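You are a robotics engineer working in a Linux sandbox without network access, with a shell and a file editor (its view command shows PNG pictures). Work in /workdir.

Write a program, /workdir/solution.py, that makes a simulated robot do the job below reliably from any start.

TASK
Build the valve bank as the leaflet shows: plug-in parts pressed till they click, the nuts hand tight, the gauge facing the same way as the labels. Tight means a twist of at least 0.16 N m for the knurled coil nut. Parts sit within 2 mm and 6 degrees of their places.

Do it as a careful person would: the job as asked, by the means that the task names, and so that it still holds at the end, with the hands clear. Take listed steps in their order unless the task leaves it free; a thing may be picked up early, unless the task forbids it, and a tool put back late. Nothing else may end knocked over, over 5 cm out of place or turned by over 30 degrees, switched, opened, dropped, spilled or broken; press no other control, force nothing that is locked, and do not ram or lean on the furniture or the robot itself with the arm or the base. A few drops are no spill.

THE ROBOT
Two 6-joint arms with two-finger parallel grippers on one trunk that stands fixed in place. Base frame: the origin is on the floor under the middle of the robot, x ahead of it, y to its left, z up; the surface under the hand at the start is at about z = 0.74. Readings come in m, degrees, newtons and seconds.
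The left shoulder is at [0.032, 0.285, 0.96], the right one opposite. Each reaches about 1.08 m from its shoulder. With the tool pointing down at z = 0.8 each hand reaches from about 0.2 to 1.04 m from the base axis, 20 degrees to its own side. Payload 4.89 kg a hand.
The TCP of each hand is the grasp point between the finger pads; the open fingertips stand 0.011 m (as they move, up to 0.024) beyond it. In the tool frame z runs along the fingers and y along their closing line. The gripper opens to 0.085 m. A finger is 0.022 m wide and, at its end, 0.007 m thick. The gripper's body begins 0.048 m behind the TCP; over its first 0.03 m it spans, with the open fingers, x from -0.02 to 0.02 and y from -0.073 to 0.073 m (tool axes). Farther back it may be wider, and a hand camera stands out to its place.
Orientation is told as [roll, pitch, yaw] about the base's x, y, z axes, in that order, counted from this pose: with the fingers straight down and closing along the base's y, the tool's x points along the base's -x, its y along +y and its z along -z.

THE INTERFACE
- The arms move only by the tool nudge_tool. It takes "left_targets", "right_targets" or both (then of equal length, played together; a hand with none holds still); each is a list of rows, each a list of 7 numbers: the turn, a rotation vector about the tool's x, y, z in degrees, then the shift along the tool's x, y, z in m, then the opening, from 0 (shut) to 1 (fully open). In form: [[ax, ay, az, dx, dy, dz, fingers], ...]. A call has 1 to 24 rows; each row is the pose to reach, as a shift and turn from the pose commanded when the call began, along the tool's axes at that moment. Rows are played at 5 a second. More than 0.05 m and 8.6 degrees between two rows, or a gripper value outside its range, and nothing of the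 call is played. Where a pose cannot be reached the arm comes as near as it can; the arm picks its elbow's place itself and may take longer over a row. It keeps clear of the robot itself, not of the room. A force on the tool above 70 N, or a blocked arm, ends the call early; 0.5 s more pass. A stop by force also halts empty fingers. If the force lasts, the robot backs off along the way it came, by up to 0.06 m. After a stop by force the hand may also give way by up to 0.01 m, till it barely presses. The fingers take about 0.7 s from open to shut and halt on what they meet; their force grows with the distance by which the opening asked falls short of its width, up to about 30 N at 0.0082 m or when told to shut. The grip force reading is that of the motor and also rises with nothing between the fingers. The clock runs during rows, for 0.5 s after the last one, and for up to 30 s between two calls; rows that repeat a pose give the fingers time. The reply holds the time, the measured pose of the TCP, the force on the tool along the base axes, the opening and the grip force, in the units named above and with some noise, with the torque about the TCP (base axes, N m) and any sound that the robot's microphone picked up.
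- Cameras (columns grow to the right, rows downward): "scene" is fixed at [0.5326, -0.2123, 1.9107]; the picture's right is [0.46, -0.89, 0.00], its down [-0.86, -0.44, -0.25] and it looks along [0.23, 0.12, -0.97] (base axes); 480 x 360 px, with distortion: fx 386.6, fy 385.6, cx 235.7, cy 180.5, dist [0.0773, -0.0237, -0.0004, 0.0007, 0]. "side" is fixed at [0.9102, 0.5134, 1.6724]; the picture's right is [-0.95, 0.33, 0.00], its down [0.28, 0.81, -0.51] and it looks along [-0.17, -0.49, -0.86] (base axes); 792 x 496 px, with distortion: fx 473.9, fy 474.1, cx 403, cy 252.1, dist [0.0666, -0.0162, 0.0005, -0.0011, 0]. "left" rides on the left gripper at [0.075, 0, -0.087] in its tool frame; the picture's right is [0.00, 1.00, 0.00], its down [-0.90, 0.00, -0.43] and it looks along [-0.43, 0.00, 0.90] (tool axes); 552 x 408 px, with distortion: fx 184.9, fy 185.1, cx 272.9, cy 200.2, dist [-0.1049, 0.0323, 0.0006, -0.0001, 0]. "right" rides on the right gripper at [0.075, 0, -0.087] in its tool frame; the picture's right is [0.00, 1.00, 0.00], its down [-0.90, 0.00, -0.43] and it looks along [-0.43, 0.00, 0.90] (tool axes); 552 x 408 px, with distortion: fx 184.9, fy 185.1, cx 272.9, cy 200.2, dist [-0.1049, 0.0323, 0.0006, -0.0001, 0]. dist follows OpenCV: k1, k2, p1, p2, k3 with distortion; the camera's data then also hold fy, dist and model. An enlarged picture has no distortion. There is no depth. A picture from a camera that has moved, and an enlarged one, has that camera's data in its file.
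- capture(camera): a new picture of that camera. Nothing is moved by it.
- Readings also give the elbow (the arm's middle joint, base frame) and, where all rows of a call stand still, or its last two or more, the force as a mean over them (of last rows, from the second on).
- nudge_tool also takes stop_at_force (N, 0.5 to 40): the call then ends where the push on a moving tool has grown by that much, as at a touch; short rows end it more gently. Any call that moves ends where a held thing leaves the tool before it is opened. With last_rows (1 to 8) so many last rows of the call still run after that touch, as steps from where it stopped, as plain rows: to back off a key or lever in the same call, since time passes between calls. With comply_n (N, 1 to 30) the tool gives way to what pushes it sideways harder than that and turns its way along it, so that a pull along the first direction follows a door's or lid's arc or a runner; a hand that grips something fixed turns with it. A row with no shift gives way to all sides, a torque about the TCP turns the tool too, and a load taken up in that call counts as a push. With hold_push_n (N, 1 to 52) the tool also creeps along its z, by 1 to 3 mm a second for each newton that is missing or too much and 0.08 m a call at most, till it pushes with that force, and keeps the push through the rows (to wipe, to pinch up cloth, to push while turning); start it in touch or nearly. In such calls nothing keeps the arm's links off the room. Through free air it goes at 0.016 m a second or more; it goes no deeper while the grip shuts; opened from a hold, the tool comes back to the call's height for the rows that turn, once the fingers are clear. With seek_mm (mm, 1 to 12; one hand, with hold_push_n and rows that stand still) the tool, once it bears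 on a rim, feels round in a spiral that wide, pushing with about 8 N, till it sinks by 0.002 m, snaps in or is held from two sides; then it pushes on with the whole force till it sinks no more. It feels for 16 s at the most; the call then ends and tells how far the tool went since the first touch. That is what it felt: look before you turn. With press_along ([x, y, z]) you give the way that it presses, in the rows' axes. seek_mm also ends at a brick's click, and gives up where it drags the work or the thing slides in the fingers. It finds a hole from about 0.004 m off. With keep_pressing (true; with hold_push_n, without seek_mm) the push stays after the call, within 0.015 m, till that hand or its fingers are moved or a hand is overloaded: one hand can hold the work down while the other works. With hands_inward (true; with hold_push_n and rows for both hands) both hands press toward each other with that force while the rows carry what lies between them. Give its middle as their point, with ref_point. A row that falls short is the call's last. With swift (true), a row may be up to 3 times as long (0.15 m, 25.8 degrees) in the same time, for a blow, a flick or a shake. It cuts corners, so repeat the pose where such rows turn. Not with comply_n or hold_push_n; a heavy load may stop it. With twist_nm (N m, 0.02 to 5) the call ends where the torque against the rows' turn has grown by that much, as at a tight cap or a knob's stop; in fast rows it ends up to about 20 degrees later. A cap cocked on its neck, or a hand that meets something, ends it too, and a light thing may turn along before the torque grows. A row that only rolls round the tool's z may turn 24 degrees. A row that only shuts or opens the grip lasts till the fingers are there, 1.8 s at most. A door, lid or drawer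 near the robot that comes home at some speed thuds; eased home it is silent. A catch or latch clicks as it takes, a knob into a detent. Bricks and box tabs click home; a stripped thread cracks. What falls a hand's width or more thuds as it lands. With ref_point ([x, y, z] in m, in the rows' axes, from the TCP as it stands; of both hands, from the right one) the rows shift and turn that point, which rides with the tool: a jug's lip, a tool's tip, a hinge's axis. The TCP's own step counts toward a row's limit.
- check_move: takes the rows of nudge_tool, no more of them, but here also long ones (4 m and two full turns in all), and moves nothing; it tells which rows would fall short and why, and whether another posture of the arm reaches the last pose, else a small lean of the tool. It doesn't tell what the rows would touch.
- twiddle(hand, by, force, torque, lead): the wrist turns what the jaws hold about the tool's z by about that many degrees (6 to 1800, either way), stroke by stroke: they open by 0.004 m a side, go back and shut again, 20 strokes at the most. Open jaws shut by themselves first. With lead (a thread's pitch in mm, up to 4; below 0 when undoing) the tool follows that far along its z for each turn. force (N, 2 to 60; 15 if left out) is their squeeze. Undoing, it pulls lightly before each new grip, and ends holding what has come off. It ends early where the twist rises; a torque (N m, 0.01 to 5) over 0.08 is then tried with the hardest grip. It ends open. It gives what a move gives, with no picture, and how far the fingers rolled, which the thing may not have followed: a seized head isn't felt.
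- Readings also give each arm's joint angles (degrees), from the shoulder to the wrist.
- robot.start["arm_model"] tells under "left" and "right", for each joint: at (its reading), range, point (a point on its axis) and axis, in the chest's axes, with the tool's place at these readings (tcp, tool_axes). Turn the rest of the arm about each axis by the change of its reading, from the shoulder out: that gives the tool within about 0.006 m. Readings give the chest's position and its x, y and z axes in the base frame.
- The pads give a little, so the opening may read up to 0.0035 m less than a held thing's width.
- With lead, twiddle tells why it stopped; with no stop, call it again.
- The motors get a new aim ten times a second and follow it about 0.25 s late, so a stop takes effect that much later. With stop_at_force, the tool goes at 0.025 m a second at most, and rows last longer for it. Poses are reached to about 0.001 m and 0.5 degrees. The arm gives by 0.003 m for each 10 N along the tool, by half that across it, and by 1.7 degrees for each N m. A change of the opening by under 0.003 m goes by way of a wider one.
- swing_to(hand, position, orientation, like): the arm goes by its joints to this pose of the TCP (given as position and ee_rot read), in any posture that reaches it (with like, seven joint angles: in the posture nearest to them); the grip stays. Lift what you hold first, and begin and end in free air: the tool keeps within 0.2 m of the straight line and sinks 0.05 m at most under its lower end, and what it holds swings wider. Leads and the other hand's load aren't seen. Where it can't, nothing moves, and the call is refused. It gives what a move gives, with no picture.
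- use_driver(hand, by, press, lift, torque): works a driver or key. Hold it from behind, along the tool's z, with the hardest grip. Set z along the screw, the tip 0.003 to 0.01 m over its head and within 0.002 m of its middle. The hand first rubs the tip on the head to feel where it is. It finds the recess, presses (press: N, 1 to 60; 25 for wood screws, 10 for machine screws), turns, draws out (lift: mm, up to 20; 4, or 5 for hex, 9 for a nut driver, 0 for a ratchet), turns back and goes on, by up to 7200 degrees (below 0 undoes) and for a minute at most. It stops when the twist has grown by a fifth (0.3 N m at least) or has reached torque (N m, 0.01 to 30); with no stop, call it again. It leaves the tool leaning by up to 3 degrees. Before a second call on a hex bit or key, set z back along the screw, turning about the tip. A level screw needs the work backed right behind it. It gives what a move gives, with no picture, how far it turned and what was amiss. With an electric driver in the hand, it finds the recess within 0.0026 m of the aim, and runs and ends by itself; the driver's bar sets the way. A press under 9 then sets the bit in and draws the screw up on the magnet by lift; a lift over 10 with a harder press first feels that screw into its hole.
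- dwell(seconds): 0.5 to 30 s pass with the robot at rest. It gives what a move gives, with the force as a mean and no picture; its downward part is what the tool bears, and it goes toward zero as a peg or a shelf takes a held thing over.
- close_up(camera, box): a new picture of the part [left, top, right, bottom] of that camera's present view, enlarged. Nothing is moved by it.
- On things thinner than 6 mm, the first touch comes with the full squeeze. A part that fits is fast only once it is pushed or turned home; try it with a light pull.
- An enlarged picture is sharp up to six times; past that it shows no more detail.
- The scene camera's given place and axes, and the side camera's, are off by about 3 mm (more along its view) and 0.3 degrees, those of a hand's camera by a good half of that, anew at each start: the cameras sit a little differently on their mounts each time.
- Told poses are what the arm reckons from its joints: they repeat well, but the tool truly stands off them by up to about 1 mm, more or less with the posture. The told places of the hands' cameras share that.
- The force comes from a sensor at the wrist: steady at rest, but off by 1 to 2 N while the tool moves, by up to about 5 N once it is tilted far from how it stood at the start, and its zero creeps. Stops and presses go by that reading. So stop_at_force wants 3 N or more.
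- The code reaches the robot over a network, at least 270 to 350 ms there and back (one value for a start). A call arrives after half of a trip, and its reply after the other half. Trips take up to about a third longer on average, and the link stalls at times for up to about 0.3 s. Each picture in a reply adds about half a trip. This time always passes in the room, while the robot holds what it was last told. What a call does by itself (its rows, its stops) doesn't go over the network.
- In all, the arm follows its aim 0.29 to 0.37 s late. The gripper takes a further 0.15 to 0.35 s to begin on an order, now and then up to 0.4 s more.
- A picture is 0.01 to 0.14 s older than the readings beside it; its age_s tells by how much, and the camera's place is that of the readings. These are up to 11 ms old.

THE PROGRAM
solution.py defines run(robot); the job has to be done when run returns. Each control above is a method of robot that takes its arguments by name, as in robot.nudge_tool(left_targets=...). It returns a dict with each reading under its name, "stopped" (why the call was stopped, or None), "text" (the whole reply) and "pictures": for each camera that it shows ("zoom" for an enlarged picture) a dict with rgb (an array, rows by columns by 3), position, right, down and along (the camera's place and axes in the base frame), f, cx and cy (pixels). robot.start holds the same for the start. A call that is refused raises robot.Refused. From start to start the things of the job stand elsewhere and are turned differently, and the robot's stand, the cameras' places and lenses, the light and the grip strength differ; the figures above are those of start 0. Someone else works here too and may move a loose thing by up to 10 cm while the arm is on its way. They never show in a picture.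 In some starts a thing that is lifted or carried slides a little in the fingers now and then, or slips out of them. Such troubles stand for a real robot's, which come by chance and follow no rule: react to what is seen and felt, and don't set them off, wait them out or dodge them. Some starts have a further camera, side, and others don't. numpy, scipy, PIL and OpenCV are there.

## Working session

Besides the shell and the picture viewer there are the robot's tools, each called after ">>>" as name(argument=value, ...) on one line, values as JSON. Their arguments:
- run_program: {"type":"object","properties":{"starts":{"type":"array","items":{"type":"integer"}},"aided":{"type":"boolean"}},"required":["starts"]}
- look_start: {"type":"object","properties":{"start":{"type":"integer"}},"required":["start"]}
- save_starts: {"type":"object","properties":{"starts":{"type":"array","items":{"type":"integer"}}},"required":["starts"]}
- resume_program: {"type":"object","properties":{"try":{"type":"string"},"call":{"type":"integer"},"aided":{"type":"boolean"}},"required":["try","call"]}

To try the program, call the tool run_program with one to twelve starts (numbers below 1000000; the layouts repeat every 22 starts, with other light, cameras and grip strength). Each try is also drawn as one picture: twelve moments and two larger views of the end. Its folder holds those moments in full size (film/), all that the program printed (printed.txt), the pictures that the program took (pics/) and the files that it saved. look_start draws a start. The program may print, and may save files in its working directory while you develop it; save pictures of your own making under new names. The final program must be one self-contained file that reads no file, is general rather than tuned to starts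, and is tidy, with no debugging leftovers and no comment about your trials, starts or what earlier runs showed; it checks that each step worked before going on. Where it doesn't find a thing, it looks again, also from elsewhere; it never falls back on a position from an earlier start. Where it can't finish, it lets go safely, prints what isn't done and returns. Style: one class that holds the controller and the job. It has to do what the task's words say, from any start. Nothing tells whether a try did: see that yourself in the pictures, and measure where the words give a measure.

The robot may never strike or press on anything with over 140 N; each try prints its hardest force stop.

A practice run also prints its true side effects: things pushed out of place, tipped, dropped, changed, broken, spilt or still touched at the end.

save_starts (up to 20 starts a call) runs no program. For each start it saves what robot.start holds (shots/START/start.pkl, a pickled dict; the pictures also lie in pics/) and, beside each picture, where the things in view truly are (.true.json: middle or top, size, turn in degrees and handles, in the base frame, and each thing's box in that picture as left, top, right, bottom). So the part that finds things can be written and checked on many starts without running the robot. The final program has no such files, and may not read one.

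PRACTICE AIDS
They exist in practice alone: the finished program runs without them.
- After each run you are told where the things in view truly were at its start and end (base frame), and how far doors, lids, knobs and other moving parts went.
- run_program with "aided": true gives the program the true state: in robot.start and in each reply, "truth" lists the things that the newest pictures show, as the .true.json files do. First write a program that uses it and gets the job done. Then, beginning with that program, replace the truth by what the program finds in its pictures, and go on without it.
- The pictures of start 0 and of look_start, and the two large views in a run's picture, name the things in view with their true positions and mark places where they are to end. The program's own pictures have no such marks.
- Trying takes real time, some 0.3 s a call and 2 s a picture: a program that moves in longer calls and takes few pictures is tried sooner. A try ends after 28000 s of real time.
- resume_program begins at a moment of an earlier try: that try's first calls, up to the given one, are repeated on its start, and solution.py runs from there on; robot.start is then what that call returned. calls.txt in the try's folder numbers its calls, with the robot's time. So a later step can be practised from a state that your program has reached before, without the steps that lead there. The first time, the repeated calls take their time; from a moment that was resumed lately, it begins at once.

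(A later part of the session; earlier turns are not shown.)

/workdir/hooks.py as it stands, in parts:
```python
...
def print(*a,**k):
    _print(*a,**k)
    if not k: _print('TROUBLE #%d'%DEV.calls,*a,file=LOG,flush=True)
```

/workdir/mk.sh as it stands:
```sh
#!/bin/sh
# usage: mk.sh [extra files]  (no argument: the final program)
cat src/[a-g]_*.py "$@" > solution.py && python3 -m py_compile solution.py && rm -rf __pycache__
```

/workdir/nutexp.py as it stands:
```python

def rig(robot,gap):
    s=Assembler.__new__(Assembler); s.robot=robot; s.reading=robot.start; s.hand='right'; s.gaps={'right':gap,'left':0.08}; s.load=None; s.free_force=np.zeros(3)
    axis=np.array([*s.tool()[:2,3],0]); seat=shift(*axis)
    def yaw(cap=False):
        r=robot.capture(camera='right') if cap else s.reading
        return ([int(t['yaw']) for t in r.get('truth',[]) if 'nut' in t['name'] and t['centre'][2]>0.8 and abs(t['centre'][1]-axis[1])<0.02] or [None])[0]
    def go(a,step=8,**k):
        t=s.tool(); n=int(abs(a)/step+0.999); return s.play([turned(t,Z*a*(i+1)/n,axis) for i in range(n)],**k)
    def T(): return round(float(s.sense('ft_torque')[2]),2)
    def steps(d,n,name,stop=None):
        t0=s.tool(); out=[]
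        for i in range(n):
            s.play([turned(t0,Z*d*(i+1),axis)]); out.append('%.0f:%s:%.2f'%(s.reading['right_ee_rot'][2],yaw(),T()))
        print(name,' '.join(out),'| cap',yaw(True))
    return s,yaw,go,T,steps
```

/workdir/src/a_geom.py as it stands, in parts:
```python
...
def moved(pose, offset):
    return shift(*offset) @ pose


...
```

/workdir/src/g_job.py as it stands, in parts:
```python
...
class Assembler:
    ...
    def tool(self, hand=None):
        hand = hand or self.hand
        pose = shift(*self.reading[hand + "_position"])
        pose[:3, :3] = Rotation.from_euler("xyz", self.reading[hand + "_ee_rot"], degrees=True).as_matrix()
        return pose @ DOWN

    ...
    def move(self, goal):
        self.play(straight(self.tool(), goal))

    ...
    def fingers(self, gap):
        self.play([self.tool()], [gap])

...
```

>>> resume_program(try="024_start76", call=373, aided=true)

```text
start 76: the program ran to its end; ended at 846 s after 103 calls; force stops 0; side effects: none; picture: runs/026_start76/film.png
truly, at the start (base frame, m): valve gasket middle [0.676, -0.21, 0.758], turned -86.0 degrees; valve gasket middle [0.68, -0.266, 0.758], turned -86.0 degrees; valve gasket middle [0.683, -0.321, 0.758], turned -86.0 degrees; valve gasket middle [0.687, -0.377, 0.758], turned -86.0 degrees; solenoid coil middle [0.767, 0.152, 0.755], turned 21.0 degrees; solenoid coil middle [0.674, 0.041, 0.755], turned -2.0 degrees; solenoid coil middle [0.704, -0.1, 0.755], turned 53.0 degrees; plug-in valve middle [0.96, 0.14, 0.773], turned -9.0 degrees; plug-in valve middle [0.989, 0.012, 0.773], turned 50.0 degrees; plug-in valve middle [0.829, 0.047, 0.773], turned 140.0 degrees; knurled coil nut middle [0.76, 0.211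, 0.746], turned -96.0 degrees; knurled coil nut middle [0.637, 0.091, 0.746], turned -146.0 degrees; knurled coil nut middle [0.631, -0.013, 0.746], turned -26.0 degrees; blanking block middle [0.681, -0.527, 0.748], turned -1.0 degrees; manifold gauge middle [0.944, -0.36, 0.751], turned -128.0 degrees; supply coupling middle [0.959, -0.444, 0.758], turned -124.0 degrees
truly, at the end (base frame, m): valve gasket middle [0.85, -0.191, 0.77], turned -90.0 degrees; valve gasket middle [0.85, -0.133, 0.77], turned -90.0 degrees; valve gasket middle [0.85, -0.249, 0.77], turned -90.0 degrees; valve gasket middle [0.85, -0.307, 0.77], turned -90.0 degrees; solenoid coil middle [0.849, -0.249, 0.812], turned 18.0 degrees; solenoid coil middle [0.85, -0.191, 0.812], turned 10.0 degrees; solenoid coil middle [0.85, -0.133, 0.812], turned 93.0 degrees; plug-in valve middle [0.85, -0.133, 0.804], turned -91.0 degrees; plug-in valve middle [0.85, -0.191, 0.804], turned 90.0 degrees; plug-in valve middle [0.85, -0.249, 0.805], turned 90.0 degrees; knurled coil nut middle [0.76, 0.211, 0.746], turned -96.0 degrees; knurled coil nut middle [0.85, -0.133, 0.833], turned 171.0 degrees; knurled coil nut middle [0.631, -0.013, 0.746], turned -26.0 degrees; blanking block middle [0.85, -0.307, 0.779], turned -90.0 degrees; manifold gauge middle [0.944, -0.36, 0.751], turned -128.0 degrees; supply coupling middle [0.959, -0.444, 0.758], turned -124.0 degrees
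start -28 -28 -0.02
-144 -144 0.02
tighten -15:-146:0.03 -17:-148:0.03 -19:-150:0.04 -21:-152:0.05 -23:-155:0.06 -25:-156:0.06 -27:-158:0.08 -29:-160:0.07 -31:-162:0.09 -33:-165:0.13 -35:-166:0.14 -37:-168:0.19 -39:-170:0.18 -41:-172:0.20 -43:-174:0.23 -45:-176:0.25 -47:-177:0.30 -49:-179:0.28 -51:180:0.33 -53:178:0.37 -55:178:0.36 -57:177:0.38 -59:176:0.34 -61:175:0.36 -63:175:0.31 -65:175:0.32 -67:175:0.29 -69:174:0.33 -71:174:0.37 -73:174:0.31 -75:173:0.35 -77:173:0.38 | cap 173
open 173 0.02
shut 173 -0.04
undo -76:173:-0.24 -74:173:-0.28 -72:174:-0.25 -70:174:-0.27 -68:174:-0.26 -66:174:-0.26 -64:175:-0.28 -62:175:-0.28 -60:175:-0.23 -58:176:-0.22 -56:176:-0.23 -54:176:-0.20 -52:177:-0.29 -50:178:-0.29 -48:180:-0.25 -46:-178:-0.23 -44:-176:-0.22 -42:-174:-0.19 -40:-173:-0.19 -38:-170:-0.15 -36:-168:-0.13 -34:-167:-0.12 -32:-164:-0.11 -30:-162:-0.10 -28:-160:-0.07 -26:-159:-0.07 -24:-156:-0.04 -22:-154:-0.04 -20:-153:-0.03 -18:-150:-0.02 | cap -150
regrip -150 0.02
stroke 0.26 173 173 0.0
regrip 173 -0.04
stroke 0.24 172 172 0.0
regrip 172 -0.04
stroke 0.27 171 171 0.0
regrip 171 -0.03
stop 1 -0.28 171
onward 0.29 171
open 171
```

```bash
cd /workdir && cat > /tmp/e.py <<'E'
def run(robot):
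    s,yaw,go,T,steps=rig(robot,0.036)
    print('start',yaw(True),T()); go(20); steps(8,6,'dry'); go(-48); s.fingers(0); print('shut',yaw(),T())
    steps(2,24,'undo'); steps(-2,36,'tighten'); s.fingers(0.036); s.fingers(0); go(70); print('loose',yaw(),T()); s.fingers(0.036); go(94-s.reading['right_ee_rot'][2]); s.fingers(0); print('regrip',yaw(),T())
    for k in range(7):
        go(-128); a=T(); y=yaw(); s.fingers(0.036); b=yaw(); z=T(); go(128); s.fingers(0); print('stroke',round(a-z,2),y,b,yaw(),(s.tool()[:3,3]*1000).round(1))
    s.fingers(0.036); s.move(moved(s.tool(),0.05*Z))
E
./mk.sh hooks.py nutexp.py /tmp/e.py
```

```text
(no output)
```

>>> resume_program(try="024_start77", call=447, aided=true)

```text
start 77: the program ran to its end; ended at 1109 s after 109 calls; force stops 0; side effects: none; picture: runs/027_start77/film.png
truly, at the start (base frame, m): valve gasket middle [0.757, -0.117, 0.758], turned -112.0 degrees; valve gasket middle [0.736, -0.169, 0.758], turned -112.0 degrees; valve gasket middle [0.716, -0.221, 0.758], turned -112.0 degrees; valve gasket middle [0.695, -0.273, 0.758], turned -112.0 degrees; solenoid coil middle [0.909, 0.205, 0.755], turned -53.0 degrees; solenoid coil middle [0.661, 0.24, 0.755], turned -45.0 degrees; solenoid coil middle [0.719, 0.157, 0.755], turned -137.0 degrees; plug-in valve middle [0.75, 0.26, 0.773], turned 177.0 degrees; plug-in valve middle [0.781, 0.157, 0.773], turned 11.0 degrees; plug-in valve middle [0.755, 0.356, 0.773], turned -37.0 degrees; knurled coil nut middle [0.868, 0.282, 0.746], turned -40.0 degrees; knurled coil nut middle [0.98, 0.314, 0.746], turned 5.0 degrees; knurled coil nut middle [1.008, 0.244, 0.746], turned -76.0 degrees; blanking block middle [0.842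, -0.641, 0.748], turned -15.0 degrees; manifold gauge middle [0.746, -0.403, 0.751], turned 88.0 degrees; supply coupling middle [0.683, -0.449, 0.758], turned 99.0 degrees
truly, at the end (base frame, m): valve gasket middle [0.9, -0.208, 0.77], turned -90.0 degrees; valve gasket middle [0.899, -0.149, 0.77], turned -90.0 degrees; valve gasket middle [0.9, -0.091, 0.769], turned -90.0 degrees; valve gasket middle [0.9, -0.033, 0.77], turned -90.0 degrees; solenoid coil middle [0.9, -0.15, 0.812], turned -20.0 degrees; solenoid coil middle [0.9, -0.033, 0.812], turned -98.0 degrees; solenoid coil middle [0.9, -0.092, 0.812], turned -121.0 degrees; plug-in valve middle [0.9, -0.033, 0.805], turned 89.0 degrees; plug-in valve middle [0.9, -0.091, 0.804], turned -90.0 degrees; plug-in valve middle [0.9, -0.15, 0.804], turned -90.0 degrees; knurled coil nut middle [0.868, 0.282, 0.746], turned -40.0 degrees; knurled coil nut middle [0.98, 0.314, 0.746], turned 5.0 degrees; knurled coil nut middle [0.9, -0.033, 0.833], turned -85.0 degrees; blanking block middle [0.9, -0.207, 0.779], turned 90.0 degrees; manifold gauge middle [0.746, -0.403, 0.751], turned 88.0 degrees; supply coupling middle [0.683, -0.449, 0.758], turned 99.0 degrees
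start -76 -0.04
dry -6:-76:-0.08 2:-76:-0.08 10:-76:-0.07 18:-76:-0.03 26:-76:0.01 34:-76:-0.03 | cap -76
shut -76 -0.06
undo -13:-76:-0.25 -10:-75:-0.25 -8:-75:-0.19 -6:-75:-0.22 -4:-75:-0.24 -2:-74:-0.23 -0:-74:-0.22 3:-74:-0.17 4:-74:-0.20 6:-73:-0.11 8:-73:-0.19 10:-73:-0.19 12:-73:-0.14 14:-73:-0.19 16:-72:-0.25 18:-72:-0.22 20:-72:-0.20 22:-71:-0.21 24:-71:-0.13 26:-71:-0.18 28:-71:-0.14 31:-70:-0.17 32:-70:-0.14 34:-69:-0.15 | cap -69
tighten 33:-69:0.07 30:-69:0.15 28:-69:0.16 26:-70:0.17 24:-70:0.17 22:-70:0.07 20:-70:0.09 19:-70:0.09 16:-71:0.14 14:-71:0.08 12:-71:0.11 10:-71:0.12 8:-71:0.13 6:-72:0.10 4:-72:0.10 2:-72:0.09 0:-72:0.12 -2:-73:0.07 -4:-73:0.11 -6:-73:0.10 -8:-73:0.10 -10:-73:0.05 -12:-73:0.09 -14:-74:0.03 -16:-74:0.00 -18:-74:0.05 -20:-74:0.05 -22:-74:0.11 -24:-74:0.13 -26:-75:0.05 -28:-75:0.07 -30:-75:0.08 -32:-75:0.09 -34:-75:0.06 -36:-75:0.10 -38:-76:0.12 | cap -76
loose -70 -0.14
regrip -69 0.06
stroke 0.16 -76 -76 -76 [900.2 -33.3 853.4]
stroke 0.15 -78 -78 -78 [899.9 -34.2 853.4]
stroke 0.14 -80 -80 -80 [899.6 -34.  853.5]
stroke 0.18 -81 -81 -81 [899.7 -34.4 853.6]
stroke 0.13 -82 -82 -82 [900.1 -35.2 853.2]
stroke 0.17 -83 -83 -83 [899.7 -35.  853.3]
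stroke 0.2 -85 -85 -85 [899.5 -35.3 853.2]
```

```bash
cd /workdir; ls; wc -l src/*; cat mk.sh; grep -n "def " src/g_job.py
```

```text
a1.py
a2.py
a3.py
a4.py
a5.py
b2.py
b3.py
b6.py
b8.py
base.py
body.py
bundle.py
cams.pkl
chaos.py
dev.py
dev_old.py
e1.py
e2.py
e3.py
e4.py
e5.py
e6.py
ev.sh
exp.py
fix.pkl
grid.py
hooks.py
lg.sh
lib.py
mk.sh
mont.py
nutexp.py
old
om.py
parts.pkl
pics
pr.sh
res.py
rp.py
runs
s1.py
s2.py
s3.py
s4.py
s5.py
shots
solution.py
src
start0
sv.py
t1.py
t10.py
t11.py
t12.py
t13.py
t14.py
t15.py
t16.py
t2.py
t3.py
t4.py
t5.py
t6.py
t7.py
t8.py
t9.py
util.py
v.png
v2.png
v3.png
   199 src/a_geom.py
    54 src/b_shapes.py
    73 src/c_arm.py
   147 src/c_kinds.py
   102 src/d_view.py
   353 src/e_find.py
   368 src/f_plan.py
   687 src/g_job.py
  1983 total
#!/bin/sh
# usage: mk.sh [extra files]  (no argument: the final program)
cat src/[a-g]_*.py "$@" > solution.py && python3 -m py_compile solution.py && rm -rf __pycache__
17:    def __init__(self, robot):
30:    def tool(self, hand=None):
36:    def sense(self, name):
39:    def borne(self):
43:    def call(self, control, **arguments):
48:    def play(self, poses, gaps=None, **options):
62:    def move(self, goal):
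65:    def settle(self, goal, within=0.6 * MM):
73:    def lower(self, goal, step, force=5, via=None):
80:    def relieve(self, force):
85:    def fingers(self, gap):
88:    def rise(self):
92:    def travel(self, goal, gap=None):
114:    def use(self, hand):
121:    def seat(self, step):
124:    def fixed(self, count=None):
129:    def things(self, but=None):
132:    def on_manifold(self, part):
136:    def look(self, point, radius):
152:    def look_at(self, form, pose):
155:    def locate(self, view, form, pose, spread, reaches=(22, 15, 10, 6, 4, 3, 2, 2)):
160:    def measure_mount(self):
168:    def overlook(self, place, distance=0.33, slant=(0, 0)):
181:    def views_of(self, places, distance=0.33, slants=SLANTS[:1]):
187:    def survey(self):
209:    def find_fixtures(self, views):
218:    def missing(self):
223:    def search(self, views):
233:    def search_widely(self):
239:    def take_stock(self):
248:    def check_grip(self):
255:    def examine(self, part):
270:    def take(self, move):
305:    def follow_slip(self, least=0.004):
313:        def seen(guess):
332:    def has_room(self, maps, tool):
335:    def bring(self, pose, height):
342:    def held_fast(self):
353:    def let_go(self, slack):
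359:    def set_down(self, move):
376:    def put_back(self):
398:    def align(self, step):
406:    def feel_down(self, goal, step, home):
417:    def enter(self, step, move):
439:    def press(self, lowest, least=-np.inf):
445:    def press_on_top(self, step):
459:    def height_in_seat(self, step, pose):
471:    def twist_about(self, pose):
474:    def screw_down(self, step):
489:        def reached():
518:    def install(self, step, move):
532:    def secure(self, step, pose, in_sight=True):
557:    def plan_for(self, part, goals, things, spare=True):
563:    def shift_aside(self, part):
572:    def hemmed_in(self, kind):
585:    def advance(self, step):
613:    def make_room(self, part, goals):
615:        def distance(other):
623:    def drag(self, part):
641:    def withdraw(self):
652:    def complete(self, step):
672:    def run(self):
686:def run(robot):
```

```bash
cd /workdir; cat src/g_job.py | sed -n 1,360p
```

```text
# ---------------------------------------------------------------- the controller and the job

PARKED = {hand: moved(DOWN, (0.45, 0.58 * side, 1.05)) for hand, side in SIDES.items()}
SURVEY = [(0.72, 0.08), (0.97, 0.08), (0.97, 0.34), (0.72, 0.34), (0.72, -0.44), (0.72, -0.18), (0.97, -0.18),
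          (0.97, -0.44), (0.97, -0.66), (0.72, -0.66)]
SECOND_SURVEY = [(x, y) for row, y in enumerate((0.42, 0.2, -0.04, -0.3, -0.54, -0.74))
                 for x in (0.62, 0.84, 1.08)[::(-1) ** row]]
SLANTS = [(0, 0), (28, 0), (0, 25), (-28, 0), (0, -30)]
TIGHT, LEAD = 0.16, 1.5 * MM


class Assembler:
    """Finds the parts with the hand cameras and fits them to the manifold one by one, checking each."""

    def __init__(self, robot):
        self.robot, self.reading, self.hand = robot, robot.start, "right"
        self.gaps, self.free_force = dict.fromkeys(SIDES, FULL_GAP), np.zeros(3)
        self.lenses = {hand: robot.start["pictures"][hand] for hand in SIDES}
        self.offsets = {hand: (camera_pose(self.lenses[hand]) @ inverse(CAMERA) - self.tool(hand))[:3, 3]
                        for hand in SIDES}
        self.mounts, self.bench = dict.fromkeys(SIDES, CAMERA), {}
        self.manifold, self.fixtures, self.area = None, [], None
        self.loose, self.load, self.fitted = [], None, 0
        self.clicks_due, self.pressed_again, self.suspects, self.failures, self.drags = 0, False, [], [], []

    # -------- moving

    def tool(self, hand=None):
        hand = hand or self.hand
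        pose = shift(*self.reading[hand + "_position"])
        pose[:3, :3] = Rotation.from_euler("xyz", self.reading[hand + "_ee_rot"], degrees=True).as_matrix()
        return pose @ DOWN

    def sense(self, name):
        return np.array(self.reading[f"{self.hand}_{name}"])

    def borne(self):
        """The force on the tool beyond what it felt when it last stood in free air."""
        return self.sense("wrist_force") - self.free_force

    def call(self, control, **arguments):
        self.reading = getattr(self.robot, control)(**arguments)
        for sound in re.findall("snap|pop", str(self.reading.get("heard"))):
            self.clicks_due = max(self.clicks_due + (1 if sound == "pop" else -1), 0)

    def play(self, poses, gaps=None, **options):
        """Takes the tool through the poses. Returns why it was stopped, if it was."""
        gaps = [self.gaps[self.hand]] * len(poses) if gaps is None else gaps
        self.gaps[self.hand] = gaps[-1]
        origins = [self.tool(), *poses]
        for first in range(0, len(poses), 24):
            steps = [inverse(origins[first]) @ pose for pose in poses[first:first + 24]]
            rows = [np.r_[rotation_between(np.eye(4), step), step[:3, 3], np.clip(gap / FULL_GAP, 0, 1)].tolist()
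                    for step, gap in zip(steps, gaps[first:])]
            self.call("nudge_tool", **{self.hand + "_targets": rows}, **options)
            if self.reading["stopped"]:
                break
        return self.reading["stopped"]

    def move(self, goal):
        self.play(straight(self.tool(), goal))

    def settle(self, goal, within=0.6 * MM):
        for _ in range(3):
            if length((self.tool() - goal)[:3, 3]) > within or length(rotation_between(self.tool(), goal)) > 0.8:
                before = self.sense("wrist_force")
                self.move(goal)
                if length(self.sense("wrist_force") - before) > 9:
                    raise Trouble("the hand meets something")

    def lower(self, goal, step, force=5, via=None):
        """Goes to the goal unless something is touched. Returns how far above the goal the tool ended."""
        corners = [self.tool(), goal] if via is None else [self.tool(), via, goal]
        self.play([pose for a, b in zip(corners, corners[1:]) for pose in straight(a, b, step)], stop_at_force=force)
        self.check_grip()
        return (self.tool() - goal)[2, 3]

    def relieve(self, force):
        """Backs off till the tool presses down with about that force at most."""
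        if self.borne()[2] > force + 2:
            self.move(moved(self.tool(), Z * 0.35 * MM * (self.borne()[2] - force)))

    def fingers(self, gap):
        self.play([self.tool()], [gap])

    def rise(self):
        start = self.tool()
        self.play(straight(start, gate(start), 0.01) + straight(gate(start), hover(start)))

    def travel(self, goal, gap=None):
        """Goes to the goal by a free way, with the fingers set to the gap if one is given."""
        maps, load = height_maps(self.things()), np.zeros((0, 3))
        if self.load:
            load = carry(self.load.pose, SHAPES[self.load.kind].skin)
        elif gap is not None and abs(gap - self.gaps[self.hand]) > MM:
            self.fingers(gap)
        for _ in range(3):
            start = self.tool()
            if length((start - goal)[:3, 3]) < 0.012 and length(rotation_between(start, goal)) < 8:
                self.settle(goal, 1.5 * MM)
                self.free_force = self.sense("wrist_force")
                return
            poses = route(maps, self.hand, start, goal, self.sense("finger_gap"), load)
            if poses is None:
                raise Trouble("there is no free way")
            stopped = self.play(poses)
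            self.check_grip()
            if stopped:
                raise Trouble(stopped)
        raise Trouble("the arm falls short")

    def use(self, hand):
        if hand != self.hand:
            self.travel(PARKED[self.hand])
            self.hand = hand

    # -------- seeing

    def seat(self, step):
        return self.manifold @ STEPS[step][1]

    def fixed(self, count=None):
        """The (shape, pose) of the fixtures and of the parts of so many steps, by default those that are fitted."""
        steps = range(self.fitted if count is None else count)
        return self.fixtures + [(SHAPES[STEPS[step][0]], self.seat(step)) for step in steps]

    def things(self, but=None):
        return self.fixed() + things_of(part for part in self.loose if part is not but)

    def on_manifold(self, part):
        middle = carry(inverse(self.manifold) @ part.pose, SHAPES[part.kind].middle)
        return (np.abs(middle[:2]) < MANIFOLD.hull.max(0)[:2]).all()

    def look(self, point, radius):
        """An enlarged picture of what lies within the radius of the point."""
        lens = self.lenses[self.hand]
        size = np.array(np.shape(lens["rgb"])[1::-1])
        local = carry(inverse(self.tool() @ CAMERA), point)
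        pixel = cv2.projectPoints(local[None], np.zeros(3), np.zeros(3), np.diag([lens["f"], lens["f"], 1.0]),
                                  np.array(lens["dist"], float))[0].ravel() + (lens["cx"], lens["cy"])
        half = np.clip(radius * lens["f"] * length(local) / local[2] ** 2 / size[1], 1 / 12, 0.49) * size
        pixel = np.clip(pixel, half, size - half)
        picture = self.robot.close_up(camera=self.hand, box=[int(edge) for edge in (*(pixel - half), *(pixel + half))])
        picture = picture["pictures"]["zoom"]
        tool = moved(camera_pose(picture) @ inverse(CAMERA), -self.offsets[self.hand])
        view = make_view(picture, tool @ self.mounts[self.hand])
        view.hand, view.tool, view.blockers = self.hand, tool, [(gripper(round(self.sense("finger_gap") / MM)), tool)]
        return view

    def look_at(self, form, pose):
        return self.look(carry(pose, form.middle), 1.2 * form.radius + 0.012)

    def locate(self, view, form, pose, spread, reaches=(22, 15, 10, 6, 4, 3, 2, 2)):
        """Fits a shape to a close view, minding what else is known to stand in the way."""
        held = [(SHAPES[self.load.kind], view.tool @ self.load.pose)] if self.load else []
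        return fit(among([view], self.things() + held, form, pose), form, pose, spread, reaches=reaches)

    def measure_mount(self):
        """How the camera truly sits on the gripper, from the open finger pads, and how well they showed."""
        view = self.look(self.tool()[:3, 3], 0.05)
        view.pose, view.eye, view.blockers = CAMERA, CAMERA[:3, 3], []
        pads, share = fit([view], shape(*pad_solids(FULL_GAP), spacing=0.5), np.eye(4), (2, 2, 2, 0.15, 0.15, 0.15),
                          reaches=(14, 10, 6, 4, 3, 2, 2))
        return inverse(pads) @ CAMERA, share

    def overlook(self, place, distance=0.33, slant=(0, 0)):
        """A wide view of the bench around the place, from above or at a slant, or None where no camera gets there."""
        point = np.array([*place[:2], TABLE])
        self.use("left" if point[1] > (-0.1 if self.hand == "left" else 0.05) else "right")
        maps = height_maps(self.things())
        for tilt in range(slant[1], 50, 5):
            pose = turn(X, slant[0]) @ turn(Y, -tilt) @ DOWN
            pose = moved(pose, point - distance * (pose @ turn(Y, -9))[:3, 2] - (pose @ CAMERA)[:3, 3])
            if reachable(self.hand, pose, 20) and route(maps, self.hand, self.tool(), pose, FULL_GAP):
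                self.travel(pose, FULL_GAP)
                return self.look(point, distance / 2)
        return None

    def views_of(self, places, distance=0.33, slants=SLANTS[:1]):
        views = [view for place in places for slant in slants if (view := self.overlook(place, distance, slant))]
        for view in views:
            view.paint = paints(view, self.bench[view.hand])
        return views

    def survey(self):
        """Calibrates the cameras and finds the fixtures and the loose parts."""
        self.use("left")
        views, mounts = [], {hand: [] for hand in SIDES}
        for place in SURVEY:
            views.append(self.overlook(place))
            mounts[self.hand].append(self.measure_mount())
        for hand in SIDES:
            best = [mount for mount, _ in sorted(mounts[hand], key=lambda found: -found[1])[:3]]
            self.mounts[hand] = min(best, key=lambda mount: sum(length((mount - other)[:3, 3]) for other in best))
            self.bench[hand] = bench_colour([view for view in views if view.hand == hand])
        for view in views:
            view.pose = view.tool @ self.mounts[view.hand]
            view.eye, view.paint = view.pose[:3, 3], paints(view, self.bench[view.hand])
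        if not self.find_fixtures(views):
            views += self.views_of(SECOND_SURVEY)
            if not self.find_fixtures(views):
                raise LookupError("the manifold or the leaflet is nowhere to be seen")
        self.loose = spot(views, self.missing(), self.fixed())
        self.area = np.array([pose[:3, 3] for _, pose in self.things()])
        self.search_widely()

    def find_fixtures(self, views):
        self.manifold = find_fixture(views, MANIFOLD, TABLE + 0.028, TABLE + 0.028, range(-60, 61, 3))
        leaflet = None if self.manifold is None else find_leaflet(views, self.manifold)
        found = [(MANIFOLD, self.manifold), (LEAFLET, leaflet)] + [
            (form, find_fixture(views, form, TABLE, TABLE + level, range(-90, 90, 6)))
            for form, level in ((RACK, 0.012), (HOLDER, 0.018))]
        self.fixtures = [(form, pose) for form, pose in found if pose is not None]
        return leaflet is not None

    def missing(self):
        """The kinds of the parts that are neither fitted nor known to lie somewhere."""
        kinds = Counter(kind for kind, _ in STEPS[self.fitted:])
        return list((kinds - Counter(part.kind for part in self.loose)).elements())

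    def search(self, views):
        """Finds the loose parts in these views afresh."""
        for number, (form, pose) in enumerate(self.fixtures):
            if form is RACK or form is HOLDER:
                self.fixtures[number] = form, follow_fixture(views, form, pose)
        known = self.loose
        self.loose = [part for part in known if not any(length(view.eye - part.pose[:3, 3]) < 0.42
                                                        for view in showing(views, SHAPES[part.kind], part.pose))]
        self.loose += spot(views, self.missing(), self.things(), known)

    def search_widely(self):
        """Looks over the whole bench, and again from elsewhere, while a part is missing."""
        for places, distance in ((SURVEY, 0.33), (SECOND_SURVEY, 0.3)):
            if self.missing():
                self.search(self.views_of(places, distance))

    def take_stock(self):
        """Looks from all sides at the place where something went wrong, and at where the hand had been before."""
        *earlier, last = self.suspects or [self.tool()[:3, 3]]
        earlier = [place for place in earlier[:1] if length((place - last)[:2]) > 0.08]
        self.search(self.views_of([last], 0.29, SLANTS) + self.views_of(earlier))
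        self.search_widely()

    # -------- taking and setting down

    def check_grip(self):
        width = self.load.grip.width if self.load else 0
        if self.sense("finger_gap") < min(width - 6 * MM, 0.6 * width + 2 * MM):
            kind, self.load = self.load.kind, None
            self.suspects.append(self.tool()[:3, 3])
            raise Trouble(f"the {kind} has slipped out of the fingers")

    def examine(self, part):
        """Measures the part from close by. Returns its pose, or raises Trouble if it isn't there."""
        form, starts = SHAPES[part.kind], [part.pose]
        view = self.look_at(form, part.pose)
        if KINDS[part.kind].symmetry == 60 and part.pose[2, 2] > 0.9 and not part.examined:
            starts = [part.pose @ turn(Z, yaw) for yaw in range(-30, 30, 10)]
        spread = (3, 3, 2, 4, 4, 5) if part.tumbled else (4, 4, 1, 0, 0, 5)
        pose, share = best_of(self.locate(view, form, start, spread) for start in starts)
        if share < 0.45 or share < 0.7 and length((pose - part.pose)[:3, 3]) > 3 * MM:
            raise Trouble(f"the {part.kind} isn't where it was")
        if part.kind == "blanking block" and not part.examined and shows_other_face(view, pose):
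            pose = flipped(part.kind, pose)
        part.examined = True
        return pose

    def take(self, move):
        """Picks up the part of a move. Returns False if it lies otherwise than planned for."""
        part, grip = move.part, move.grip
        part.pose, self.suspects = move.source, [move.source[:3, 3]]
        self.use(move.hand)
        self.travel(hover(part.pose @ grip.pose), grip.width + 2 * move.taking)
        planned, part.pose = part.pose, self.examine(part)
        if length((part.pose - planned)[:3, 3]) > 3 * MM or length(rotation_between(planned, part.pose)) > 4:
            before, now = (carry(pose, SHAPES[part.kind].hull)[:, 2].min() for pose in (planned, part.pose))
            part.pose = moved(part.pose, Z * (before - now) * (abs(before - now) < 2.5 * MM))
            return False
        goal = part.pose @ shift(z=-grip.sink) @ grip.pose
        self.settle(hover(goal), 1.5 * MM)
        if self.lower(goal, 5 * MM, 6, gate(goal)) > 2.5 * MM + grip.sink:
            raise Trouble(f"the fingers touch something on the way to the {part.kind}")
        if self.reading["stopped"]:
            self.relieve(-1)
        else:
            self.settle(goal, 0.9 * MM)
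        planned, part.pose = part.pose, self.examine(part)
        if length(np.cross(((part.pose - planned) @ grip.centre)[:3, 3], goal[:3, 1])) > 3.5 * MM:
            raise Trouble(f"the {part.kind} has moved between the fingers")
        self.fingers(0)
        if not -4.5 * MM < self.sense("finger_gap") - grip.width < 2.5 * MM:
            raise Trouble(f"the fingers haven't closed on the {part.kind} as they should")
        pose = squared(inverse(self.tool()) @ part.pose, grip)
        self.loose = [other for other in self.loose if other is not part]
        lay_well = abs(part.pose[2, 2]) > 0.9 and not part.tumbled and not self.on_manifold(part)
        self.load = Record(kind=part.kind, grip=grip, pose=pose, shown=pose, share=0.7, taken_at=self.tool(),
                           homes=[part.pose] if lay_well else [])
        self.load.shown, self.load.share = self.follow_slip(0 if part.tumbled else 0.014)
        self.rise()
        self.check_grip()
        return True

    def follow_slip(self, least=0.004):
        """Compares how the part shows in the fingers with how it did, and allows for a slip of over so many radians.

        Returns its pose in the tool frame as it shows now, and how well it shows.
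        """
        load, form = self.load, SHAPES[self.load.kind]
        view = self.look_at(form, self.tool() @ load.pose)

        def seen(guess):
            pose, found = fit([view], form, view.tool @ guess, (1.5, 0.3, 1.5, 0.3, 3, 0.3), view.tool,
                              (16, 11, 8, 6, 4, 3, 2, 2))
            return inverse(view.tool) @ pose, found

        shown, share = seen(load.shown)
        if share < 0.8 * load.share:
            pivot = carry(load.pose, load.grip.centre[:3, 3])
            guesses = [moved(turned(load.shown, Y * angle, pivot), (x * MM, 0, z * MM))
                       for angle, x, z in product((-12, 0, 12), (-4, 0, 4), (-3, 0, 3, 6))]
            shown, share = best_of(map(seen, [shown] + guesses))
        if share < 0.6 * load.share:
            load.homes = []
            raise Trouble(f"the {load.kind} has slipped far in the fingers")
        now, first = (unit(carry(view.tool @ pose, form.hull) - view.eye) for pose in (shown, load.shown))
        if length(now - first).mean() > least:
            load.pose, load.shown = shown @ inverse(load.shown) @ load.pose, shown
        return shown, share

    def has_room(self, maps, tool):
        return reachable(self.hand, tool, 7) and hand_clear(maps, tool, self.load.grip.width, 1)

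    def bring(self, pose, height):
        """Brings the held part to that height above the pose, allowing for any slip on the way."""
        self.travel(moved(pose @ inverse(self.load.pose), height * Z))
        self.follow_slip()
        if not self.has_room(height_maps(self.things()), moved(pose @ inverse(self.load.pose), 2 * MM * Z)):
            raise Trouble(f"the {self.load.kind} has slipped so that the hand has no room")

    def held_fast(self):
        """Whether the held part resists a light pull."""
        before = min(self.borne()[2], 0)
        for _ in range(4):
            self.move(moved(self.tool(), 1.5 * MM * Z))
            self.check_grip()
            if self.borne()[2] < before - 3:
                self.move(moved(self.tool(), -2.5 * MM * Z))
                return True
        return False

    def let_go(self, slack):
        self.relieve(4)
        gap, self.load = self.load.grip.width + 2 * slack, None
        self.fingers(gap)
        self.rise()

    def set_down(self, move):
        part = loose_part(self.load.kind, move.target.pose, move.target.tumbled, one_way=move.part.one_way)
```

```bash
cd /workdir; cat src/g_job.py | sed -n 360,700p
```

```text
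        part = loose_part(self.load.kind, move.target.pose, move.target.tumbled, one_way=move.part.one_way)
        self.suspects.append(part.pose[:3, 3])
        if self.on_manifold(part):
            self.enter(len(STEPS) - 1, move)
        else:
            self.bring(part.pose, HOVER)
            goal = part.pose @ inverse(self.load.pose)
            self.settle(moved(goal, HOVER * Z), MM)
            if self.lower(moved(goal, 4 * MM * Z), 5 * MM) > 3 * MM:
                raise Trouble(f"something is in the way where the {part.kind} was to be set down")
            self.lower(moved(goal, -4 * MM * Z), MM, 3)
            part.pose = moved(part.pose, (self.tool() - goal)[:3, 3] * [1, 1, 0])
        self.let_go(move.leaving)
        part.accessible = True
        self.loose.append(part)

    def put_back(self):
        """Sets the held part down where it came from, or else on a free place, by touch."""
        load, maps = self.load, height_maps(self.things())
        places = free_places(maps, self.area)
        stops = stopovers(loose_part(load.kind, load.taken_at @ load.pose), places)
        poses = load.homes + [stop.pose for stop in sorted(stops, key=lambda stop: stop.cost)]
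        low = carry(load.taken_at @ load.pose, SHAPES[load.kind].hull)[:, 2].min()
        goals = [pose @ inverse(load.pose) for pose in poses]
        goals += [moved(load.taken_at, place - [*load.taken_at[:2, 3], low]) for place in places]
        for goal in goals:
            if reachable(self.hand, np.array([goal, hover(goal)])).all() and goal[2, 2] < -0.5:
                if tier := best_fit(maps, self.hand, [moved(goal, 3 * MM * Z)], load.grip.width):
                    self.suspects = [self.suspects[-1], (goal @ load.pose)[:3, 3]]
                    self.travel(moved(goal, HOVER * Z))
                    self.lower(moved(goal, -5 * MM * Z), 2.2 * MM, 3)
                    return self.let_go(tier.slack)
        self.travel(hover(load.taken_at))
        self.lower(load.taken_at, 2 * MM, 3)
        self.let_go(3 * MM)

    # -------- fitting

    def align(self, step):
        """The manifold's pose as it shows from where the hand is now."""
        view = self.look(self.seat(step)[:3, 3] * [1, 1, 0] + Z * (self.manifold[2, 3] + 0.01), 0.075)
        starts = [self.manifold @ shift(x * MM, y * MM) for x, y in ((0, 0), (-1, -1), (-1, 1), (1, -1), (1, 1))]
        manifold, share = best_of(self.locate(view, MANIFOLD, start, (1, 1, 1, 0.1, 0.1, 0.15), (4, 3, 2, 2))
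                                  for start in starts)
        return manifold if share > 0.6 else self.manifold

    def feel_down(self, goal, step, home):
        """Lowers the held part, giving way to what guides it sideways, till it is home or gets no farther.

        Returns the height above the goal at which it ended.
        """
        above = before = np.inf
        while above > home and not before - above < MM:
            before, above = above, self.lower(goal, step, 4)
            goal = moved(goal, ((self.tool() - goal)[:3, 3] + 0.15 * MM * self.borne()) * [1, 1, 0])
        return above

    def enter(self, step, move):
        """Brings the held part into its hole or onto its pins. Returns the tool's height for the seat."""
        kind, place = self.load.kind, inverse(self.manifold) @ move.target.pose
        entry = KINDS[kind].entry - (move.target.pose - self.seat(step))[2, 3]
        home = entry - 1.5 * MM if KINDS[kind].clicks or kind == "nut" else 2.5 * MM
        for attempt in range(3):
            self.bring(self.manifold @ place, entry + 0.016)
            goal = self.align(step) @ place @ inverse(self.load.pose)
            if self.lower(moved(goal, (entry + 3 * MM) * Z), 5 * MM) > 3 * MM:
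                raise Trouble(f"something is in the way of the {kind}")
            self.settle(moved(goal, (entry + 3 * MM) * Z))
            self.free_force = self.sense("wrist_force")
            above = self.feel_down(goal, 3 * MM if kind == "coil" else 1.2 * MM, home)
            if above > home and attempt and kind != "gasket":
                self.play([self.tool()] * 3, hold_push_n=8, seek_mm=4, press_along=(-Z @ goal[:3, :3]).tolist())
                self.check_grip()
                above = (self.tool() - goal)[2, 3]
            if above < home or self.held_fast():
                return goal[2, 3]
            self.move(moved(self.tool(), (entry + 0.016 - (self.tool() - goal)[2, 3]) * Z))
        raise Trouble(f"the {kind} doesn't go in")

    def press(self, lowest, least=-np.inf):
        """Presses down in small steps till no click is due and the least force is borne, but not too hard or deep."""
        for _ in range(16):
            if self.borne()[2] < (24 if self.clicks_due else least) and self.tool()[2, 3] > lowest:
                self.play([moved(self.tool(), -1.5 * MM * Z)] * 3)

    def press_on_top(self, step):
        """Presses a part that stands in its place home with the fingertips."""
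        height, gap = KINDS[STEPS[step][0]].top
        maps = height_maps([thing for thing in self.things() if not np.array_equal(thing[1], self.seat(step))])
        choices = grips([X, Y], gap, height * Z, 0, LEANS[:4], aside=9)
        hand, poses, _ = easiest(maps, [[self.seat(step) @ grip.pose] for grip in choices], gap * MM)
        self.use(hand)
        self.travel(moved(poses[0], HOVER * Z), gap * MM)
        goal = self.align(step) @ inverse(self.manifold) @ poses[0]
        self.settle(moved(goal, HOVER * Z))
        self.lower(moved(goal, -2 * MM * Z), 2 * MM, 4)
        self.press(goal[2, 3] - 5 * MM, 10)
        self.rise()

    def height_in_seat(self, step, pose):
        """How far above this pose the step's part stands, as seen from where the hand is."""
        kind, form = STEPS[step][0], SHAPES[STEPS[step][0]]
        pose = self.align(step) @ inverse(self.manifold) @ pose
        view = self.look_at(form, pose)
        for height in np.arange(0, KINDS[kind].entry + 2 * MM, 3 * MM):
            start = moved(pose, height * Z)
            seen, share = self.locate(view, form, start, (0.6, 0.6, 0.8, 0.5, 0.5, 2), (5, 4, 3, 2, 2))
            if share > 0.58 and length(rotation_between(pose, seen)) < 4:
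                return (seen - pose)[2, 3]
        raise Trouble(f"the {kind} isn't in its place")

    def twist_about(self, pose):
        return (self.sense("ft_torque") + np.cross((self.tool() - pose)[:3, 3], self.sense("wrist_force")))[2]

    def screw_down(self, step):
        """Turns the nut down stroke by stroke till it takes more than the twist asked for.

        Returns False if it only spins, with no hold on the thread.
        """
        seat = self.seat(step)
        hand, poses, slack = widest_stroke(height_maps(self.fixed(step) + things_of(self.loose)), seat)
        self.use(hand)
        self.travel(moved(poses[0], 0.025 * Z), NUT_WIDTH + 2 * slack)
        correction = self.align(step) @ inverse(self.manifold)
        poses = [moved(correction @ pose, Z * (MM + LEAD * ROW_TURN / 360 * (len(poses) - number)))
                 for number, pose in enumerate(poses)]
        if self.lower(poses[0], 4 * MM) > 2 * MM:
            raise Trouble("the fingers touch something on the way to the nut")

        def reached():
            return np.argmin([length(rotation_between(self.tool(), pose)) for pose in poses[:-1]])

        options, twists = dict(hold_push_n=3, press_along=(-Z @ poses[0][:3, :3]).tolist()), [0]
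        for _ in range(int(3200 / ROW_TURN / (len(poses) - 1)) + 6):
            self.settle(poses[0], 0.8 * MM)
            self.fingers(0)
            if abs(self.sense("finger_gap") - NUT_WIDTH) > 4 * MM:
                raise Trouble("the nut isn't between the fingers")
            firm = "torque" in str(self.play(poses[1:], **options))
            if firm:  # The wrist swings back after such a stop, and the nut must not be left with a turn that way.
                onward = poses[reached() + 1:][:4]
                self.play(straight(self.tool(), onward[0]) + onward[1:])
            twist = self.twist_about(seat)
            self.fingers(NUT_WIDTH + 2 * slack)
            twists.append(max(twist - self.twist_about(seat), 1.3 * TIGHT * firm))
            if min(twists[-2:]) > 1.25 * TIGHT or min(twists[-6:]) > 0.65 * TIGHT and max(twists[-6:]) > TIGHT:
                self.rise()
                return True
            self.play(poses[reached()::-1])
            options = dict(twist_nm=1.3 * TIGHT)
        self.fingers(0)
        if self.held_fast():
            raise Trouble("the nut doesn't get tight")
        self.lower(poses[0], 2 * MM)
        self.fingers(NUT_WIDTH + 2 * slack)
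        self.rise()
        return False

    def install(self, step, move):
        self.suspects.append(self.seat(step)[:3, 3])
        height = self.enter(step, move)
        if KINDS[self.load.kind].clicks:
            self.press(height - 2 * MM)
        if self.load.kind == "nut":
            self.relieve(2)
            start, axis = self.tool(), (self.tool() @ self.load.pose)[:3, 3]
            self.play([turned(start, -Z * angle, axis) for angle in np.arange(7.5, 91, 7.5)],
                      hold_push_n=3, press_along=(-Z @ start[:3, :3]).tolist())
        self.let_go(move.leaving)
        self.pressed_again = False
        self.secure(step, self.seat(step))

    def secure(self, step, pose, in_sight=True):
        """Finishes a part that stands at its seat and makes sure that it sits there and that all around is latched."""
        kind, self.fitted = STEPS[step][0], step + 1
        try:
            if kind == "nut" and not self.screw_down(step):
                self.fitted = step
                return self.loose.append(loose_part(kind, flipped(kind, pose), one_way=True))
            if kind != "nut" and not in_sight:
                self.press_on_top(step)
            for attempt in range(3):
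                if self.height_in_seat(step, pose) < 1.4 * MM:
                    break
                if attempt == 2:
                    raise Trouble(f"the {kind} doesn't go home")
                self.press_on_top(step)
            for other in topmost(step)[:3]:
                if self.clicks_due:
                    self.press_on_top(other)
        except (Trouble, self.robot.Refused):
            self.fitted = step
            self.loose.append(loose_part(kind, pose, tumbled=True))
            raise

    # -------- the job

    def plan_for(self, part, goals, things, spare=True):
        maps, tools = height_maps(things), {hand: self.tool(hand) for hand in SIDES}
        between = stopovers(part, free_places(maps, self.area), self.seat(len(STEPS) - 1))
        attempt = partial(plan, maps, part, goals, between, tools, self.failures)
        return attempt() or (attempt(spare=True) if spare else None)

    def shift_aside(self, part):
        """Sets a part down where it is in no one's way and the finished bank isn't in its way."""
        places = free_places(height_maps(self.fixed(len(STEPS)) + things_of(self.loose)), self.area)
        goals = stopovers(part, places)
        move = self.plan_for(part, goals, self.things(but=part)) if goals else None
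        if move and self.take(move):
            self.set_down(move)
        return move is not None

    def hemmed_in(self, kind):
        """A part of another kind that lies on the manifold, or one that the bank would fence in by its step."""
        for part in self.loose:
            if not part.accessible and length((part.pose - self.manifold)[:2, 3]) < 0.3:
                step = max(number for number, (other, _) in enumerate(STEPS) if other == part.kind)
                later = dict(STEPS[step + 1:])
                things = self.fixed(step) + things_of(other for other in self.loose if other.kind in later)
                if (part.kind != kind if self.on_manifold(part)
                        else not self.plan_for(part, seatings(part.kind, self.seat(step)), things, spare=False)):
                    return part
                part.accessible = True
        return None

    def advance(self, step):
        """Makes one move toward the step."""
        kind = STEPS[step][0]
        if all(part.kind != kind for part in self.loose):
            self.search_widely()
        parts = [part for part in self.loose if part.kind == kind]
        if not parts:
            raise LookupError(f"no {kind} is to be seen")
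        for part in parts:
            pose = stands_at(part, self.seat(step))
            if pose is not None and (kind == "nut" or not self.pressed_again):
                self.loose = [other for other in self.loose if other is not part]
                self.pressed_again, self.suspects = True, [pose[:3, 3]]
                return self.secure(step, pose, in_sight=False)
        if hemmed := self.hemmed_in(kind):
            if self.shift_aside(hemmed):
                return
            hemmed.accessible = True
        parts = [part for part in parts if self.on_manifold(part) or part.one_way] or parts
        goals = seatings(kind, self.seat(step))
        moves = [self.plan_for(part, goals, self.things(but=part)) for part in parts]
        move = min(filter(None, moves), key=lambda move: move.cost, default=None)
        if move is None:
            self.make_room(parts[0], goals)
        elif self.take(move):
            finish = partial(self.install, step) if move.target.seat else self.set_down
            finish(move)

    def make_room(self, part, goals):
        """Moves a neighbour out of the way of a part that the fingers can't get round, or else the part itself."""
        def distance(other):
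            return length(carry(other.pose, SHAPES[other.kind].middle) - carry(part.pose, SHAPES[part.kind].middle))

        near = [other for other in sorted(self.loose, key=distance) if 0 < distance(other) < 0.15]
        rest = self.fixed() + things_of(other for other in self.loose if distance(other) >= 0.15)
        if not (near and self.plan_for(part, goals, rest) and any(map(self.shift_aside, near))):
            self.drag(part)

    def drag(self, part):
        """Draws a part out of a tight spot with the fingertips pressed lightly on its top."""
        middle = carry(part.pose, SHAPES[part.kind].middle)
        self.suspects, found = [middle], plan_drag(self.things(but=part), part, self.drags)
        if found is None:
            raise Trouble(f"the hands can't get at the {part.kind}")
        hand, poses, way = found
        self.drags.append((middle, way))
        self.use(hand)
        self.travel(hover(poses[0]), 0)
        if self.lower(moved(poses[0], -4 * MM * Z), 2 * MM, 3, gate(poses[0])) > 9 * MM:
            raise Trouble(f"the fingers touch something on the way to the {part.kind}")
        self.move(moved(self.tool(), Z * 0.3 * MM * (self.borne()[2] - 6)))
        self.play([moved(self.tool(), (pose - poses[0])[:3, 3]) for pose in poses[1:]], stop_at_force=12)
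        self.rise()
        self.suspects = [middle + way]
        self.take_stock()

    def withdraw(self):
        """Frees the hand: what it holds is put back unless it is fast, and it leaves upward."""
        if self.load and self.held_fast():
            self.let_go(4 * MM)
        elif self.load:
            self.move(moved(self.tool(), 0.015 * Z))
            self.put_back()
        elif self.tool()[2, 3] < TABLE + 0.16:
            self.fingers(self.sense("finger_gap") + 6 * MM * (self.sense("gripper_force") > 5))
            self.rise()

    def complete(self, step):
        """Works at a step till it is done, taking stock after each mishap."""
        kind, shaken = STEPS[step][0], False
        self.clicks_due, self.pressed_again, self.failures = int(KINDS[kind].clicks), False, []
        for _ in range(30):
            try:
                if shaken:
                    self.withdraw()
                    self.take_stock()
                    shaken = False
                self.advance(step)
            except (Trouble, self.robot.Refused) as trouble:
                print(f"Step {step + 1}, {kind}: {trouble}")
                self.failures.append((self.hand, self.tool()))
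                shaken = True
            if self.fitted > step or len(self.failures) > 10:
                break
        if self.fitted <= step:
            raise LookupError(f"the {kind} can't be fitted")

    def run(self):
        try:
            self.survey()
            for step in range(len(STEPS)):
                self.complete(step)
        except (LookupError, Trouble, self.robot.Refused) as trouble:
            print(f"Stopped: {trouble}")
        for finish in (self.withdraw, lambda: self.travel(PARKED[self.hand])):
            with suppress(Trouble, self.robot.Refused):
                finish()
        undone = [kind for kind, _ in STEPS[self.fitted:]]
        print("Not done: " + ", ".join(undone) if undone else "The valve bank is built.")


def run(robot):
    Assembler(robot).run()
```

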